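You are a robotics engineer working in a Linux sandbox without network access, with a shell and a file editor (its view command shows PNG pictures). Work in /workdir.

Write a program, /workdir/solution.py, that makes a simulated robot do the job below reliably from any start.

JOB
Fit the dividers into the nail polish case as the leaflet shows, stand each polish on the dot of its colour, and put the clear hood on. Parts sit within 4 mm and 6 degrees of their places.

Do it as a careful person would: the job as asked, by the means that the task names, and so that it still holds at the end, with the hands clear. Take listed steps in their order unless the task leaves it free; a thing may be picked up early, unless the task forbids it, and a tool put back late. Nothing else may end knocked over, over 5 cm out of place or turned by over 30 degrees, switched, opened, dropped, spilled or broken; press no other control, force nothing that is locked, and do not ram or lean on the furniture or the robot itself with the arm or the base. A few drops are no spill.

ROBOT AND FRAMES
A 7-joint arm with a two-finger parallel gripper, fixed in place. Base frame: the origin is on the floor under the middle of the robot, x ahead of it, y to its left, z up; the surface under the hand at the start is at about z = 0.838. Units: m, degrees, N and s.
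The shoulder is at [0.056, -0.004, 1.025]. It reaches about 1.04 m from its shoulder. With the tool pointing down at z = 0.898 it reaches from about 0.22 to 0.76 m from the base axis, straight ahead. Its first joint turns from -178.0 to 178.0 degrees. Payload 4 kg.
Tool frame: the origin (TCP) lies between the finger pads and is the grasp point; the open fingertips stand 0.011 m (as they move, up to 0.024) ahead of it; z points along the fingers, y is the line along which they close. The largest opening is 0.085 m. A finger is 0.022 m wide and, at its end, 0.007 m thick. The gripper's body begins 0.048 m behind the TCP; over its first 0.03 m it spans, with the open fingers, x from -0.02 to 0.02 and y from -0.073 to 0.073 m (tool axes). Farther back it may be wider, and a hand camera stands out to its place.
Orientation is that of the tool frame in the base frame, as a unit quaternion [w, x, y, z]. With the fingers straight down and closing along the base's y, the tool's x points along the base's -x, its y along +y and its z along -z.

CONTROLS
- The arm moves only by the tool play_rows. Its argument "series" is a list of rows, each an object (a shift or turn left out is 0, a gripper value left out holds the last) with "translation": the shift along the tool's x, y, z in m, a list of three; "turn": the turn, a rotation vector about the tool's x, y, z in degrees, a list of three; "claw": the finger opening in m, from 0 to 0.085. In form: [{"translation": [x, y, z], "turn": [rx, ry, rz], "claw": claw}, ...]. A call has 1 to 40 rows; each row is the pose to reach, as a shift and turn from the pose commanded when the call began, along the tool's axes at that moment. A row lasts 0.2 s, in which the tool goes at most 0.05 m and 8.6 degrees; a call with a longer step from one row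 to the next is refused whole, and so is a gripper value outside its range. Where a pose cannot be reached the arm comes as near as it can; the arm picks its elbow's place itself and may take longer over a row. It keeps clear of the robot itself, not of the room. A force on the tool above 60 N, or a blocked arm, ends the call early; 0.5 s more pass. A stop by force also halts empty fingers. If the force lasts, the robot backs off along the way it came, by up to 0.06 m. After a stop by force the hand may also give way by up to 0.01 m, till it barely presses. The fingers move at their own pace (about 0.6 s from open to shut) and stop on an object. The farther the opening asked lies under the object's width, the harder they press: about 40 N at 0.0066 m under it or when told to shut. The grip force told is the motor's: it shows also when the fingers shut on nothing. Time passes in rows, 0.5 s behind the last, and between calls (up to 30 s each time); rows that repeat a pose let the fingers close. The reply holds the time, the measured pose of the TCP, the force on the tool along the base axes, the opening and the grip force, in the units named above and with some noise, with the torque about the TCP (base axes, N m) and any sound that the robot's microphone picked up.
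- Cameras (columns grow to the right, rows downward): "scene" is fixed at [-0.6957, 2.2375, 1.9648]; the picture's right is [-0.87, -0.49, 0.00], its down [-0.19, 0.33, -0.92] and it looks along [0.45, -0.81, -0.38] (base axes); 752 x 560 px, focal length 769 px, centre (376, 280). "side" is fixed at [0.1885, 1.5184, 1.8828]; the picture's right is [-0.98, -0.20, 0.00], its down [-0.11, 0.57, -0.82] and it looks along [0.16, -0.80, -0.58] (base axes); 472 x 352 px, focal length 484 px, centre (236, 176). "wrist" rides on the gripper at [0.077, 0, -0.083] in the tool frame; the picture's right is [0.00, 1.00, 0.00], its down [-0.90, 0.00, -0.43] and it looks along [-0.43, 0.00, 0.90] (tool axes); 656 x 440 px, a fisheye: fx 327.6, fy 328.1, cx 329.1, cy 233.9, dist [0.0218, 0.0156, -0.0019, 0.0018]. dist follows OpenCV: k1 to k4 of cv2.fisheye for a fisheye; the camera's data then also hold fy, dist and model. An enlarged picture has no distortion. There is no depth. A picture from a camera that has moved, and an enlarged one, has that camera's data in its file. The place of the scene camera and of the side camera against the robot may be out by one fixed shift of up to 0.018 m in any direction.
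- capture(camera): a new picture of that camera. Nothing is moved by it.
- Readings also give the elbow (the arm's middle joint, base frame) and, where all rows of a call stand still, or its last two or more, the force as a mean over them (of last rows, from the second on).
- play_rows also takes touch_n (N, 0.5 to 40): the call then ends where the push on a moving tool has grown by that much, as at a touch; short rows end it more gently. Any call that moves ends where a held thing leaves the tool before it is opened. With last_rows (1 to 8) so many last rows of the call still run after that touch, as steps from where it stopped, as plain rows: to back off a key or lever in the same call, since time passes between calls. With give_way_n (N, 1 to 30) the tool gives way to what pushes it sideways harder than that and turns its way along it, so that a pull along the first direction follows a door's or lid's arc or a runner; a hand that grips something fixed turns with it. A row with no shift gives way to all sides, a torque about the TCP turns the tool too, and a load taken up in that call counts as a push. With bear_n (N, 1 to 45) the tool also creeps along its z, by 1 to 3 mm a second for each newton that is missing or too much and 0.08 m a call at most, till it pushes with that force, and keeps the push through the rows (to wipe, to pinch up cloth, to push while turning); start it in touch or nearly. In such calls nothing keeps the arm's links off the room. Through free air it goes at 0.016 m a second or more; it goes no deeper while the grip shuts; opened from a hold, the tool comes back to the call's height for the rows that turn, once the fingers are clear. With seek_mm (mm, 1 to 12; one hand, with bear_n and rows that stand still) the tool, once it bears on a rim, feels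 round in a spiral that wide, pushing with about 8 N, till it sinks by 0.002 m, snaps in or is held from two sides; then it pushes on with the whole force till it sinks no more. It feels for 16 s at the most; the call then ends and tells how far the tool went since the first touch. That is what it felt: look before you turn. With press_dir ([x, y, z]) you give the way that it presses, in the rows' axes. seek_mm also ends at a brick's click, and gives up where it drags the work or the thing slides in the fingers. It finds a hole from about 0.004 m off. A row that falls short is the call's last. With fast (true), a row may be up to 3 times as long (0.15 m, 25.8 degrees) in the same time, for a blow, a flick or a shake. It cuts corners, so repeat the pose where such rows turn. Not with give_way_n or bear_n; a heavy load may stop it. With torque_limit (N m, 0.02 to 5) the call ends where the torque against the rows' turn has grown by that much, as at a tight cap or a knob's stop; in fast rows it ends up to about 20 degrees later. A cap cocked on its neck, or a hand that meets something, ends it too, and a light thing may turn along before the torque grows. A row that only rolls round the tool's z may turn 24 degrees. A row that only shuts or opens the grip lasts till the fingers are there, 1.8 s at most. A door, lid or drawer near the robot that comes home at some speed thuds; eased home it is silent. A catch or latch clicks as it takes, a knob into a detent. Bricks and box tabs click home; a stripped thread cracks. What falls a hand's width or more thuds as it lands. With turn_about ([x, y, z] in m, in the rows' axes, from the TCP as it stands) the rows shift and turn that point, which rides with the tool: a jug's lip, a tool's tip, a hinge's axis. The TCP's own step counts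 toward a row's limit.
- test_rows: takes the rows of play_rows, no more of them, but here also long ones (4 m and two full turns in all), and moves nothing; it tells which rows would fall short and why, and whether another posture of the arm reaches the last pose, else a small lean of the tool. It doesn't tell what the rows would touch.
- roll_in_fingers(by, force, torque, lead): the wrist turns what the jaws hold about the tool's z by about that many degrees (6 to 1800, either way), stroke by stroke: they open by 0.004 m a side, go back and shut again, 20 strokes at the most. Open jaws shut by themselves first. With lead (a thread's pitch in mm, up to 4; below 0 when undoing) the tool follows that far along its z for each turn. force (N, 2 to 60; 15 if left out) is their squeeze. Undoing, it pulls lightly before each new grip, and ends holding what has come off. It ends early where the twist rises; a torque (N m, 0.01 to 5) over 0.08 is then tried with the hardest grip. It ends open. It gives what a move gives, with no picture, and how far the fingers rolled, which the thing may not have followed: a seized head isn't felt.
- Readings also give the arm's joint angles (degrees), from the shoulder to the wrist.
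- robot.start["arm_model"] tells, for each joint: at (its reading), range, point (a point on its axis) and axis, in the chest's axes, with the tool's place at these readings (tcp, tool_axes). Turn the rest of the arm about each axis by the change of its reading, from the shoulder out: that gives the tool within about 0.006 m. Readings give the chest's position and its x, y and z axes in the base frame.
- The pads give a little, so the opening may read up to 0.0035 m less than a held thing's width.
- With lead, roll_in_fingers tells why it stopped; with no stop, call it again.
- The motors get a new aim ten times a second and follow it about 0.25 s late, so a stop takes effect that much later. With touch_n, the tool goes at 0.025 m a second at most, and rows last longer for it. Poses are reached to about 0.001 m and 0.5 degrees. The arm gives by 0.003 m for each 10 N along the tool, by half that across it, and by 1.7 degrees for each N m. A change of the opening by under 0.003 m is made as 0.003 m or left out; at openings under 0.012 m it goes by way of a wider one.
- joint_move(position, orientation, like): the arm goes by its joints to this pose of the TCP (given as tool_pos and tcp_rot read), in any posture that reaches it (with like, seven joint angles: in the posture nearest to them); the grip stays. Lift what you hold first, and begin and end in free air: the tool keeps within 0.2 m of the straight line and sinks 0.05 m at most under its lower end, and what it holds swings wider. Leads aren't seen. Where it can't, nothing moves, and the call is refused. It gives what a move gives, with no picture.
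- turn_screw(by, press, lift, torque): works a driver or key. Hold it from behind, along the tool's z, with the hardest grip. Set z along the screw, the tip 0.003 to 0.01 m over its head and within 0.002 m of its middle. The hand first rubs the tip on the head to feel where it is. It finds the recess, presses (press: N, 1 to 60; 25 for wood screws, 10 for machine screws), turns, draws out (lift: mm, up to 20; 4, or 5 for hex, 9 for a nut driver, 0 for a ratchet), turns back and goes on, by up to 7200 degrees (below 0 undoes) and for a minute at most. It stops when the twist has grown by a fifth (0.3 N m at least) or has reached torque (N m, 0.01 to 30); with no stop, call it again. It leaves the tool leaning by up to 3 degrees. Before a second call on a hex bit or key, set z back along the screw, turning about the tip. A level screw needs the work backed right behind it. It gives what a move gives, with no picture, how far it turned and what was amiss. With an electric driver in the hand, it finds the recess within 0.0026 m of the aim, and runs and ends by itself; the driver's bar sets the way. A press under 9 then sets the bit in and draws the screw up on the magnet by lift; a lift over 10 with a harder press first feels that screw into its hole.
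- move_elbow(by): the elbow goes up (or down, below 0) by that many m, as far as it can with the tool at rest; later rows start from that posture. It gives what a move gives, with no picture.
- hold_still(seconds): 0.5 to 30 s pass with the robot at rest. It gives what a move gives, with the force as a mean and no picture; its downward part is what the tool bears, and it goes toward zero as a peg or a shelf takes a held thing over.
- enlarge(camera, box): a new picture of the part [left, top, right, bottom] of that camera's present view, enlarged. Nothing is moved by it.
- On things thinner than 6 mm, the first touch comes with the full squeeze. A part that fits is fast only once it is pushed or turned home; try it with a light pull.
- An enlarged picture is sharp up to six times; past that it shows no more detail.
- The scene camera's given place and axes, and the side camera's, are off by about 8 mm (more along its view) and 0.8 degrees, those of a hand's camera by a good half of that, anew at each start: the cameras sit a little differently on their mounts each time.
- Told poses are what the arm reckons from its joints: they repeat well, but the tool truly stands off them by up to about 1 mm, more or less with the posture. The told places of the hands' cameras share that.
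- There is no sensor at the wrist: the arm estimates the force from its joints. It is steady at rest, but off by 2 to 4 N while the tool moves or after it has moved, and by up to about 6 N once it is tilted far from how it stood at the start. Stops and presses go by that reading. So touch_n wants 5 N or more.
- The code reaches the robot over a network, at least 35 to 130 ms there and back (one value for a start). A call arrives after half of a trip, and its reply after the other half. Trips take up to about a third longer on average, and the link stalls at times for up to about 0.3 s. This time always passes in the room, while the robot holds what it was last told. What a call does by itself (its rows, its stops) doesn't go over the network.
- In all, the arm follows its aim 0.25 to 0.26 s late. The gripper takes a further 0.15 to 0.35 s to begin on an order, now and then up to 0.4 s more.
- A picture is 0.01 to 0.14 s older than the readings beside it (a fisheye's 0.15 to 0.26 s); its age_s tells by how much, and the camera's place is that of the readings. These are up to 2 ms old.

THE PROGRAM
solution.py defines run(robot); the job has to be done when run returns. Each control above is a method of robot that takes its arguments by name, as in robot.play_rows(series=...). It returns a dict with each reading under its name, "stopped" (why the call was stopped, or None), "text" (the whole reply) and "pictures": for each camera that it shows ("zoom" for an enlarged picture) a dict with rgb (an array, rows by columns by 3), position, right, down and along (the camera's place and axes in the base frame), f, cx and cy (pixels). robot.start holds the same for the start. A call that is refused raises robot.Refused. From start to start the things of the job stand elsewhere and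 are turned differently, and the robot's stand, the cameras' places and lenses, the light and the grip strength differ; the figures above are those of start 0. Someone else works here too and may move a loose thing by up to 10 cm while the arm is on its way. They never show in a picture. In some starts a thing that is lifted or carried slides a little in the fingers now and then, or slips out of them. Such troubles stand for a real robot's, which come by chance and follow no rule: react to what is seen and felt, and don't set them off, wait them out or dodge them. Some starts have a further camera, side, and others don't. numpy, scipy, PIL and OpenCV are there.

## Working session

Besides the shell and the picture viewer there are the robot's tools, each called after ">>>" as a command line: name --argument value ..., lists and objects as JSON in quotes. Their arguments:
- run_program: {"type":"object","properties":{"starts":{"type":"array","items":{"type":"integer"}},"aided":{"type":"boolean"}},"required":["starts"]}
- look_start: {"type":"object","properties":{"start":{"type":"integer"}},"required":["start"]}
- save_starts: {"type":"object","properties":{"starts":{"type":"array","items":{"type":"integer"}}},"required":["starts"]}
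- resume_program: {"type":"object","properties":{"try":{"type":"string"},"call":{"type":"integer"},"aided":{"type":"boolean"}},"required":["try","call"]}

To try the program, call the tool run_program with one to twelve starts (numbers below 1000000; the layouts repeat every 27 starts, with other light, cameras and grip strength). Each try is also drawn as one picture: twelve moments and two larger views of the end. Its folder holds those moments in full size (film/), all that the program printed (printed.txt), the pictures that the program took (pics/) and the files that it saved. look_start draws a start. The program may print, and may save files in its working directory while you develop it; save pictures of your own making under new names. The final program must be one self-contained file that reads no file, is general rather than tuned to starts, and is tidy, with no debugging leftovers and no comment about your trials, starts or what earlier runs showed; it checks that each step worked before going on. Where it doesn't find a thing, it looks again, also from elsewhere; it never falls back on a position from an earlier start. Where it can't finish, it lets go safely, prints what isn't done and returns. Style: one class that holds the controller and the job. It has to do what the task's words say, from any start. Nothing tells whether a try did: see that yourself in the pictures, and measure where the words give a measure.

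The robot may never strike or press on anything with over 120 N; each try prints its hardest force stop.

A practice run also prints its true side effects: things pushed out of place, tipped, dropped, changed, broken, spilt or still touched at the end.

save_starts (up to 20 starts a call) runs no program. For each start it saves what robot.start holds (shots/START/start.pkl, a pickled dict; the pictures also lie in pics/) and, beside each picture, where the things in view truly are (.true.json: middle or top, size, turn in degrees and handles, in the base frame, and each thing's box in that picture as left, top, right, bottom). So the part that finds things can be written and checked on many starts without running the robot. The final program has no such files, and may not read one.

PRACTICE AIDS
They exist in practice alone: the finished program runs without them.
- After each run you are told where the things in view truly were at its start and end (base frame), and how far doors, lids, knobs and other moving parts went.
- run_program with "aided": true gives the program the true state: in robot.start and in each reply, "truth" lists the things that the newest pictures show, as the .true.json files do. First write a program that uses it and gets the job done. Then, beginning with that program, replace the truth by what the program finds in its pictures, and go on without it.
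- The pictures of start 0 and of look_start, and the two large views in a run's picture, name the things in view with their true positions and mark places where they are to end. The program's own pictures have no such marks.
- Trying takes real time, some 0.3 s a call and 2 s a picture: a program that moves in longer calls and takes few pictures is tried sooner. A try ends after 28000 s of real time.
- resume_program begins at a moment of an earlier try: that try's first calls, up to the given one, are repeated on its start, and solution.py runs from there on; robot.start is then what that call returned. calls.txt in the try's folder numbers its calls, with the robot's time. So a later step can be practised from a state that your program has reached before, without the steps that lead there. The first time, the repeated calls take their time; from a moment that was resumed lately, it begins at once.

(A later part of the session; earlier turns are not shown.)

View /workdir/v/m.png

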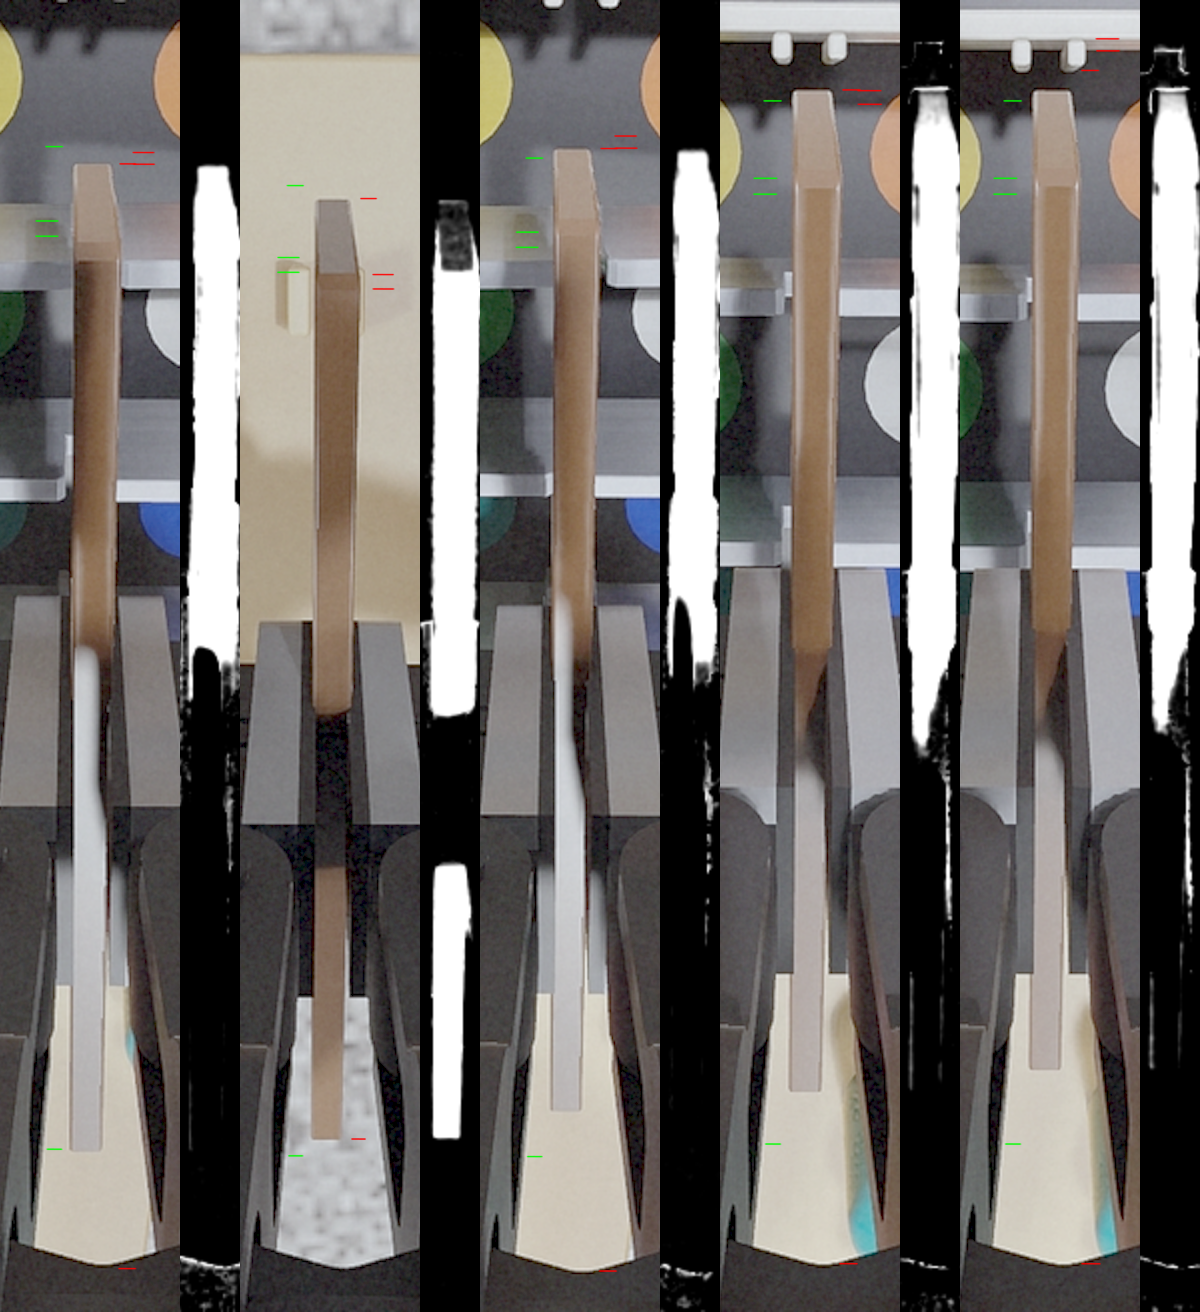

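```bash
cd /workdir && wc -l src/*.py && grep -n "def \|^class " src/c_find.py
```

```text
   310 src/a_head.py
   268 src/b_fit.py
   342 src/c_find.py
   223 src/d_room.py
    65 src/e_arm.py
   239 src/e_plan.py
   682 src/f_robot.py
  2129 total
5:def ranked(found):
10:def patch(half, count, middle=(0.0, 0.0)):
15:def border(half, count=5):
20:def outline_of(name):
28:def cues_of(name):
37:def edge_on_cues(kind):
45:def likeness(views, frame, kind, depth=0.003):
51:def nearest_views(views, point, count):
56:def find_case(views, centre, reach, seated=()):
70:def find_row(views, case):
79:def fit_hood(views, frame, spreads):
85:def find_hood(views, centre, reach):
98:def find_dividers(views, kind, centre, reach, count):
113:def lying_polish(middle, angle, ground=COUNTER):
118:def settled(kind, frame):
134:def has_fallen(name, frame):
139:def doubt_about(name, frame):
150:def circle(radius, count=8):
154:def polish_at(views, colour, spot, ground):
166:    def judged(guess, spread):
179:def find_polish(views, colour, centre, reach, others, ground=COUNTER + 0.004):
195:def painted(view, kind, points):
201:def overlap(views, kind, middles, axes):
214:def guess_fallen(views, kind, centre, reach):
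240:def improved(found, judged, shaken, retries):
249:def find_fallen(views, kind, centre, reach, others, retries=40):
256:    def colour_of(frame):
262:    def judged(frame, spreads=([3, 3, 3, 7, 4, 3], [1, 1, 1, 2, 1, 1])):
270:    def flipped(frame):
273:    def shaken(frame, by):
289:def find_leaning_hood(views, guess):
293:    def judged(frame):
296:    def shaken(frame, by):
303:def slid_divider(view, kind, frame, pivot):
323:def find_held(view, name, frame, width):
```

```bash
cd /workdir && sed -n 1,55p src/c_find.py && sed -n 300,342p src/c_find.py && cat src/a_head.py
```

```text
# ------------------------------------------------------------------ finding things

def ranked(found):
    """Pairs of a score and a pose, the best first."""
    return sorted(found, key=lambda item: -item[0])


def patch(half, count, middle=(0.0, 0.0)):
    xs, ys = (np.linspace(-h, h, n) + m for h, n, m in zip(half, count, middle))
    return corners(xs, ys, (0.0,))[:, :2]


def border(half, count=5):
    points = patch(half, (count, count))
    return points[np.any(abs(points) >= np.array(half) - 1e-9, axis=1)]


def outline_of(name):
    if name in DOTS:
        return polish_outline
    if name in LENGTH:
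        return lambda eye: divider_outline(eye, name)
    return hood_outline if name == 'hood' else case_outline


def cues_of(name):
    outline = outline_of(name)
    if name in DOTS:
        return [(outline, name, 1.0), (outline, 'edges', 0.6)] + [(collar_outline, 'edges', 1.0)] * (name == 'white')
    if name == 'hood':
        return [(outline, 'tint', 1.0), (outline, 'edges', 0.4), (knob_outline, 'edges', 0.6)]
    return [(outline, 'edges', 1.0)] + [(dots_outline, 'light', 1.0)] * (name == 'case')


def edge_on_cues(kind):
    """Cues to a divider that is seen edge-on.
    A brown one's far end shows by its colour, a grey one's near end by its lightness."""
    end, name = (2, 'brown') if kind == 'brown' else (0, 'light')
    return [(outline_of(kind), 'edges', 0.3), (lambda eye: divider_ends(eye, kind), 'edges', 5.0),
            (lambda eye: divider_ends(eye, kind)[[end]], name, 5.0)]


def likeness(views, frame, kind, depth=0.003):
    """How well a part's colour fills its outline. The gold collar tells the white bottle from other white things."""
    collar = ramp(contrast(views, frame, collar_outline, 'brass', 0.0015), 0.0, 0.15) if kind == 'white' else 0.0
    return contrast(views, frame, outline_of(kind), SHEEN.get(kind, kind), depth) * (1 + collar)


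def nearest_views(views, point, count):
    showing = [view for view in views if sample(view.clear, project(view, point[None]))[0] > 0.99]
    return sorted(showing, key=lambda view: np.linalg.norm(view.place - point))[:count]


    return improved(found, judged, shaken, 60)


def slid_divider(view, kind, frame, pivot):
    """Of the poses that a divider can slide and swing to between the pads, the one whose short edges fit best."""
    sides, *ends = edge_on_cues(kind)
    frame, _ = fit([view], frame, [sides], [0.01, 0.3, 0.01, 0.2, 0.01, 0.3], pivot)
    steps = np.arange(-28, 29)
    x, z, swing = corners(steps * 0.00025, (steps - 8) * 0.0005, np.radians(steps * 0.5)).T
    merit = -0.12 * np.log1p((x / 0.0008) ** 2 + (z / 0.003) ** 2 + (swing / 0.02) ** 2)
    places, turns = carry(pivot, np.column_stack([x, 0 * x, z])), Rotation.from_rotvec(np.outer(swing, pivot[:3, 1]))
    for outline, name, _ in ends:
        for point, tangent, out in outline(eye_of(view, frame)).reshape(-1, 3, 1, 3):
            pixel, ahead, outside = project(view, carry(frame, np.stack([point, point + tangent, point + 0.001 * out])))
            normal = unit(outside - pixel)
            strength = edge_strength(view, name, pixel, ahead - pixel, normal, 120)[0]
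            pixels = project(view, places + turns.apply(carry(frame, point[0]) - pivot[:3, 3]))
            borne = np.interp((pixels - pixel) @ normal[0], np.arange(-120, 121), strength / (strength + 0.05))
            merit += np.where(sample(view.clear, pixels) > 0.99, borne, 0.4)
    k = np.argmax(merit)
    return nudged(pivot, [x[k], 0, z[k], 0, swing[k], 0]) @ np.linalg.inv(pivot) @ frame


def find_held(view, name, frame, width):
    """The pose of a part in the fingers, where it may have slid down or swung, and how well that is borne out."""
    kind, across, clear = kind_of(name), view.tool[:3, 1], view.clear.copy()
    gap = corners((-0.085, 0.03), (-width / 2 - 0.0004, width / 2 + 0.0004), (-0.005, 0.03))
    cv2.fillConvexPoly(clear, cv2.convexHull(project(view, carry(view.tool, gap)).round().astype(np.int32)), 1)
    view, ahead = Record(**{**vars(view), 'clear': clear}), unit(np.cross(across, UP))
    pads = carry(view.tool, (reach_of_tips(width) - 0.01) * UP)
    pivot = pose(pads, np.column_stack([ahead, across, np.cross(ahead, across)]))
    if width == PLATE:
        guess = slid_divider(view, kind, frame, pivot)
        return fit([view], guess, edge_on_cues(kind), [0.4, 0.3, 1, 0.2, 0.5, 0.3], pivot)
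    cues = [(polish_outline, 'edges', 1.0), (collar_outline, 'edges', 1.0)] if kind in DOTS else cues_of(kind)
    spread = [0.8, 0.3, 4, 0.2, 3, 3] if name == 'hood' else [0.8, 0.3, 4, 0.2, 1.5, 0.3]
    found = [fit([view], shifted(frame, -drop * UP), cues, spread, pivot) for drop in (0.0, 0.008, 0.014)]
    for swing in np.radians([-20, -10, 10, 20] if kind in DOTS else []):
        guess = nudged(pivot, [0, 0, 0, 0, swing, 0]) @ np.linalg.inv(pivot) @ frame
        fitted, support = fit([view], guess, cues, [4, 0.3, 4, 0.2, 3, 0.3], pivot)
        found.append((fitted, support - 0.1))
    best = max(found, key=lambda item: item[1])
    return best if best[1] > found[0][1] + 0.1 else found[0]
"""Assemble the nail polish case: dividers, nine polishes, hood."""
from collections import Counter
from contextlib import suppress
from itertools import product
from types import SimpleNamespace as Record

import cv2
import numpy as np
from scipy import ndimage
from scipy.optimize import least_squares
from scipy.spatial import cKDTree
from scipy.spatial.transform import Rotation

# Measures in m. Heights of parts count from their own foot.
COUNTER = 0.838
BOARD = COUNTER + 0.008
FLOOR = COUNTER + 0.012
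WALL = 0.034
BASE = np.array([0.078, 0.069])
RIM = np.array([0.0707, 0.0616])
PITCH = np.array([0.046, 0.040])
DOT = 0.012
PLATE, BEVEL = 0.004, 0.001
LENGTH = {'grey': 0.1312, 'brown': 0.1132}
SLOT = {'grey': 0.023, 'brown': 0.020}
HOOD = np.array([0.0755, 0.0665, 0.0787])
KNOB, KNOB_TOP = 0.012, 0.104
BODY = np.array([[0.0, 0.014], [0.001, 0.0149], [0.029, 0.0149], [0.031, 0.0136], [0.036, 0.008]])
CAP = np.array([[0.037, 0.0082], [0.0705, 0.0076], [0.072, 0.006]])
TALL = CAP[-1, 0]

# The leaflet's order, with each dot's place in the case's own axes.
DOTS = {'teal': (1, 1), 'blue': (0, 1), 'purple': (-1, 1),
        'green': (1, 0), 'white': (0, 0), 'pink': (-1, 0),
        'yellow': (1, -1), 'orange': (0, -1), 'red': (-1, -1)}
# A colour's range of hue, how softly that ends, and the saturations at which it is full and gone again.
PAINT = {'teal': (165, 192, 10, 0.33, 2), 'blue': (215, 240, 10, 0.40, 2), 'purple': (262, 292, 10, 0.40, 2),
         'green': (95, 145, 12, 0.36, 2), 'pink': (308, 343, 8, 0.18, 0.62), 'yellow': (51, 66, 4, 0.38, 2),
         'orange': (20, 34, 4, 0.52, 2), 'red': (348, 371, 7, 0.52, 2), 'wood': (37, 48, 4, 0.20, 0.8),
         'brown': (8, 30, 5, 0.30, 2), 'brass': (44, 58, 4, 0.48, 2)}
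# The layers that show a divider however it lies.
SHEEN = {'grey': 'slate', 'brown': 'tan'}
# Red, green and blue against the counter's: the case's floor, and the bright surfaces that may burn out in a picture.
FLOOR_COLOUR = np.array([0.46, 0.47, 0.508])
BRIGHT = np.array([[1.1, 1.1, 1.1], [1.03, 0.95, 0.77], [1.03, 0.92, 0.66], [1.03, 0.6, 0.18], [1.23, 0.88, 0.46],
                   [1.04, 0.96, 0.27], [1.27, 1.26, 0.63], [1.01, 0.69, 0.8], [1.22, 0.95, 1.13], [1.1, 0.33, 0.25],
                   [1.14, 0.44, 0.51], [0.84, 0.52, 1.14], [0.43, 0.68, 1.25], [0.42, 0.99, 0.54], [0.39, 0.99, 1.03]])

UP = np.array([0.0, 0.0, 1.0])
MIDDLE = WALL / 2 * UP
CAMERA = np.array([0.077, 0.0, -0.083])
CAMERA_AXES = np.array([[0.0, -0.9028, -0.43], [1.0, 0.0, 0.0], [0.0, -0.43, 0.9028]])
OPEN = 0.085
RECENT_LAYERS = {}


# ------------------------------------------------------------------ geometry

def unit(v):
    return v / np.maximum(np.linalg.norm(v, axis=-1, keepdims=True), 1e-12)


def ramp(x, low, high):
    return np.clip((x - low) / (high - low), 0.0, 1.0)


def wrap(angle, period=2 * np.pi):
    return (angle + period / 2) % period - period / 2


def spin(vector):
    return cv2.Rodrigues(np.asarray(vector, float))[0]


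def turn_of(axes):
    return Rotation.from_matrix(axes).as_rotvec()


def heading(angle):
    return np.array([np.cos(angle), np.sin(angle), 0.0])


def azimuth(v):
    return np.arctan2(v[1], v[0])


def level(point, z):
    return np.array([point[0], point[1], z])


def pose(place, axes):
    matrix = np.eye(4)
    matrix[:3, :3], matrix[:3, 3] = axes, place
    return matrix


def flat_pose(x, y, z, yaw):
    return pose([x, y, z], spin(yaw * UP))


def shifted(frame, shift):
    return pose(frame[:3, 3] + shift, frame[:3, :3])


def nudged(frame, change):
    """The frame shifted along, and turned about, its own axes."""
    return frame @ pose(change[:3], spin(change[3:6]))


def change_between(frame, other):
    change = np.linalg.inv(frame) @ other
    return np.concatenate([change[:3, 3], turn_of(change[:3, :3])])


def carry(frame, points):
    return points @ frame[:3, :3].T + frame[:3, 3]


def tilt_of(frame):
    return np.degrees(np.arccos(np.clip(frame[2, 2], -1, 1)))


def along(axis):
    """Axes whose z is the given direction."""
    x = unit(np.cross(axis, UP)) if abs(axis[2]) < 0.9 else unit(np.cross([0.0, 1.0, 0.0], axis))
    return np.column_stack([x, np.cross(axis, x), axis])


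def hand_axes(yaw, lean=0.0):
    """Fingers down, the tool's x along yaw, the fingers leaning that way by lean."""
    return spin(yaw * UP) @ np.diag([1.0, -1.0, -1.0]) @ spin([0.0, lean, 0.0])


def reach_of_tips(opening):
    """How far the fingertips stand ahead of the TCP."""
    return 0.024 - 0.93 * (0.0571 - np.sqrt(0.0571 ** 2 - (opening / 2 - 0.005) ** 2))


def corners(xs, ys, zs):
    return np.array([[x, y, z] for x in xs for y in ys for z in zs])


def finger_hulls(opening):
    """The fingers and their links as convex point sets in the tool's axes."""
    y, tip = opening / 2, reach_of_tips(opening)
    knee = 0.062 + 0.011 * opening / OPEN
    hulls = [np.vstack([corners((-0.011, 0.011), (y, y + 0.0075), (tip,)),
                        corners((-0.011, 0.011), (y, y + 0.013), (tip - 0.018, tip - 0.038))]),
             np.vstack([corners((-0.018, 0.018), (y, y + 0.029), (tip - 0.038,)),
                        corners((-0.02, 0.02), (0.004, knee), (-0.062, -0.078))])]
    return hulls + [hull * [1, -1, 1] for hull in hulls]


# ------------------------------------------------------------------ pictures

def project(view, points):
    local = (points - view.place) @ view.axes
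    x, y, z = local[..., 0], local[..., 1], local[..., 2]
    if view.dist is None:
        scale = 1 / np.maximum(z, 1e-3)
    else:
        radius = np.maximum(np.hypot(x, y), 1e-9)
        angle = np.arctan2(radius, z)
        scale = angle * np.polyval([*view.dist[::-1], 1.0], np.minimum(angle, 1.4) ** 2) / radius
    return np.stack([view.fx * x * scale + view.cx, view.fy * y * scale + view.cy], -1)


def sample(image, pixels):
    """The image's values at these pixels, 0 outside it."""
    flat = np.clip(pixels.reshape(-1, 2), -9, 9999).astype(np.float32)
    grid = np.vstack([flat, np.zeros((1024 - len(flat) % 1024, 2), np.float32)]).reshape(-1, 1024, 2)
    values = cv2.remap(np.asarray(image, np.float32), grid, None, cv2.INTER_LINEAR)
    return values.reshape(-1, *image.shape[2:])[:len(flat)].reshape(*pixels.shape[:-1], *image.shape[2:])


def blur(image, sigma):
    return cv2.GaussianBlur(image, (0, 0), sigma)


def aim(view, mount):
    """Set the view's place and axes from the told ones and the camera's error on its mount."""
    true = nudged(view.told, mount)
    view.place, view.axes = true[:3, 3], true[:3, :3]
    view.tool = view.told @ np.linalg.inv(pose(CAMERA, CAMERA_AXES))


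def restored(rgb, balance):
    """The picture with its burnt-out channels raised to those of the bright surface that would look most alike."""
    shades = (BRIGHT[:, None] * np.linspace(0.6, 1.3, 36)[:, None] / balance).reshape(-1, 3)
    lost = np.maximum(shades - 254, 0)
    image, burnt = rgb.astype(np.uint16), rgb.max(-1) > 248
    looks = cKDTree(np.column_stack([shades - lost, 0.1 * lost.max(1)]))
    _, nearest = looks.query(np.pad(rgb[burnt], ((0, 0), (0, 1))))
    image[burnt] += lost[nearest].astype(np.uint16)
    return image


def read_view(picture, mount, balance, opening):
    left, _, right = np.linalg.svd(np.column_stack([picture[k] for k in ('right', 'down', 'along')]))
    fisheye = picture.get('model') == 'fisheye'
    view = Record(told=pose(picture['position'], left @ right), fx=picture['f'],
                  fy=picture.get('fy', picture['f']), cx=picture['cx'] - 0.3 * fisheye,
                  cy=picture['cy'] - 0.4 * fisheye, dist=np.array(picture['dist']) if fisheye else None,
                  rgb=restored(picture['rgb'], balance), balance=np.float32(balance), token=object(),
                  ground=np.zeros(picture['rgb'].shape[:2], bool))
    aim(view, mount)
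    clear = np.ones(view.rgb.shape[:2], np.uint8)
    for hull in finger_hulls(opening) + [corners((-0.021, 0.021), (-0.043, 0.043), (-0.048, -0.078))]:
        dense = (hull[:, None, None] + np.linspace(0, 1, 5)[:, None] * (hull - hull[:, None])[:, :, None])
        pixels = np.clip(project(view, carry(view.tool, dense.reshape(-1, 3))), -2e4, 2e4)
        cv2.fillConvexPoly(clear, cv2.convexHull(pixels.round().astype(np.int32)), 0)
    margin = 2 * int(0.012 * view.fx) + 1
    view.clear = cv2.erode(clear, np.ones((margin, margin), np.uint8))
    return view


def speckle(view):
    """Where an enlarged picture shows the counter's grain, whose edges run every way."""
    millimetre = np.clip(view.fx * 1e-3 * max(-view.axes[2, 2], 0.5) / (view.place[2] - COUNTER), 1.3, 12)
    smooth = blur(layer(view, 'edges')[..., 0], 0.5 * millimetre)
    slopes = np.stack([cv2.Sobel(smooth, -1, 1, 0), cv2.Sobel(smooth, -1, 0, 1)]) * millimetre / 8
    dx, dy = slopes / (np.hypot(*slopes) + 0.02)
    xx, xy, yy = (blur(square, 1.5 * millimetre) for square in (dx * dx, dx * dy, dy * dy))
    return ramp(blur(xx + yy - np.hypot(xx - yy, 2 * xy), millimetre), 0.06, 0.2)


def hsv_of(view):
    return cv2.split(cv2.cvtColor(blur(view.rgb * view.balance, 0.8), cv2.COLOR_RGB2HSV))


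def log_of(view):
    return np.log(blur(view.rgb * view.balance, 0.7) + 0.1)


def draw_layer(view, name):
    if name == 'edges':
        red, green, blue = cv2.split(log_of(view))
        return cv2.merge([(red + green + blue) / 3, 2 * (red - green), 2 * (green - blue)])
    if name == 'tint':
        return np.clip(log_of(view) @ np.float32([2.5, -5, 2.5]), -0.45, 0.35)
    if name == 'ground':
        return speckle(view) if view.dist is None else view.ground
    hue, saturation, value = hsv_of(view)
    if name == 'slate':
        bluish = ramp(blur(log_of(view) @ np.float32([-1, 0, 1]), 1.2), 0.05, 0.09)
        return layer(view, 'grey') * ramp(value, 0.4, 0.6) * (0.4 + 0.6 * bluish)
    if name == 'tan':
        red, green, blue = cv2.split(blur(log_of(view), 1.5))
        glaring = (ramp(red - green, 0.015, 0.04) * ramp(red - 2 * green + blue, 0.0, 0.02)
                   * ramp(red + green - 2 * blue, -0.02, 0.02) * ramp(saturation, 0.35, 0.3))
        return np.maximum(layer(view, 'brown'), 0.7 * glaring * (1 - layer(view, 'ground')))
    if name == 'light':
        return np.log(value + 0.1)
    if name == 'dark':
        return ramp(value, 0.75, 0.4) * ramp(saturation, 0.45, 0.3)
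    if name in ('white', 'grey'):
        return (ramp(saturation, 0.24, 0.14) * ramp(log_of(view) @ np.float32([0.5, 0.5, -1]), 0.16, 0.07)
                * (ramp(value, 0.4, 0.7) if name == 'white' else ramp(value, 1.35, 1.15)) * (1 - layer(view, 'ground')))
    low, high, soft, full, gone = PAINT[name]
    return (ramp(abs(wrap(hue - (low + high) / 2, 360)) - (high - low) / 2, soft, 0) * ramp(value, 0.05, 0.12)
            * ramp(saturation, 0.6 * full, full) * ramp(saturation, gone, gone - 0.12))


def layer(view, name):
    """A picture of how much each pixel looks like the named colour or kind of surface."""
    key = view.token, name
    image = RECENT_LAYERS.pop(key) if key in RECENT_LAYERS else np.asarray(draw_layer(view, name), np.float32)
    RECENT_LAYERS[key] = image
    while sum(kept.nbytes for kept in RECENT_LAYERS.values()) > 55e6:
        del RECENT_LAYERS[next(iter(RECENT_LAYERS))]
    return image


def plan_grid(low, high, step):
    xs, ys = np.arange(low[0], high[0], step), np.arange(low[1], high[1], step)
    return np.stack([*np.meshgrid(xs, ys), np.zeros((len(ys), len(xs)))], -1).astype(np.float32)


def plan_map(views, name, grid, z):
    """A layer seen from above on the plane at z, as a mean over the views."""
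    total, weight = np.zeros(grid.shape[:-1], np.float32), 0.3
    for view in views:
        pixels = project(view, grid + z * UP)
        clear = sample(view.clear, pixels)
        total, weight = total + clear * sample(layer(view, name), pixels), weight + clear
    return (total / weight).astype(np.float32)


def peaks(score, count, apart):
    rows, columns = np.nonzero(score == ndimage.maximum_filter(score, apart))
    order = np.argsort(-score[rows, columns])[:count]
    return list(zip(rows[order], columns[order]))


def scan(views, pattern, centre, reach, yaws, count, step=0.002):
    """The best (score, x, y, yaw) of a pattern of (layer, z, points, weight) near the centre."""
    half = int(max(np.linalg.norm(points, axis=1).max() for _, _, points, _ in pattern) / step) + 2
    grid = plan_grid(centre[:2] - reach - half * step, centre[:2] + reach + half * step, step)
    maps = {key: blur(plan_map(views, key[0], grid, key[1]), 0.7) for key in {part[:2] for part in pattern}}
    rows, columns = grid.shape[0] - 2 * half, grid.shape[1] - 2 * half
    best, best_yaw = np.full((rows, columns), -9, np.float32), np.zeros((rows, columns))
    for yaw in yaws:
        score = np.zeros((rows, columns), np.float32)
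        for name, z, points, weight in pattern:
            for i, j in np.round(points @ spin(yaw * UP)[:2, :2].T / step).astype(int) + half:
                score += maps[name, z][j:j + rows, i:i + columns] * np.float32(weight / len(points))
        best_yaw[score > best] = yaw
        best = np.maximum(best, score)
    return [(float(best[j, i]), *grid[j + half, i + half, :2].astype(float), best_yaw[j, i])
            for j, i in peaks(best, count, int(0.03 / step))]
```

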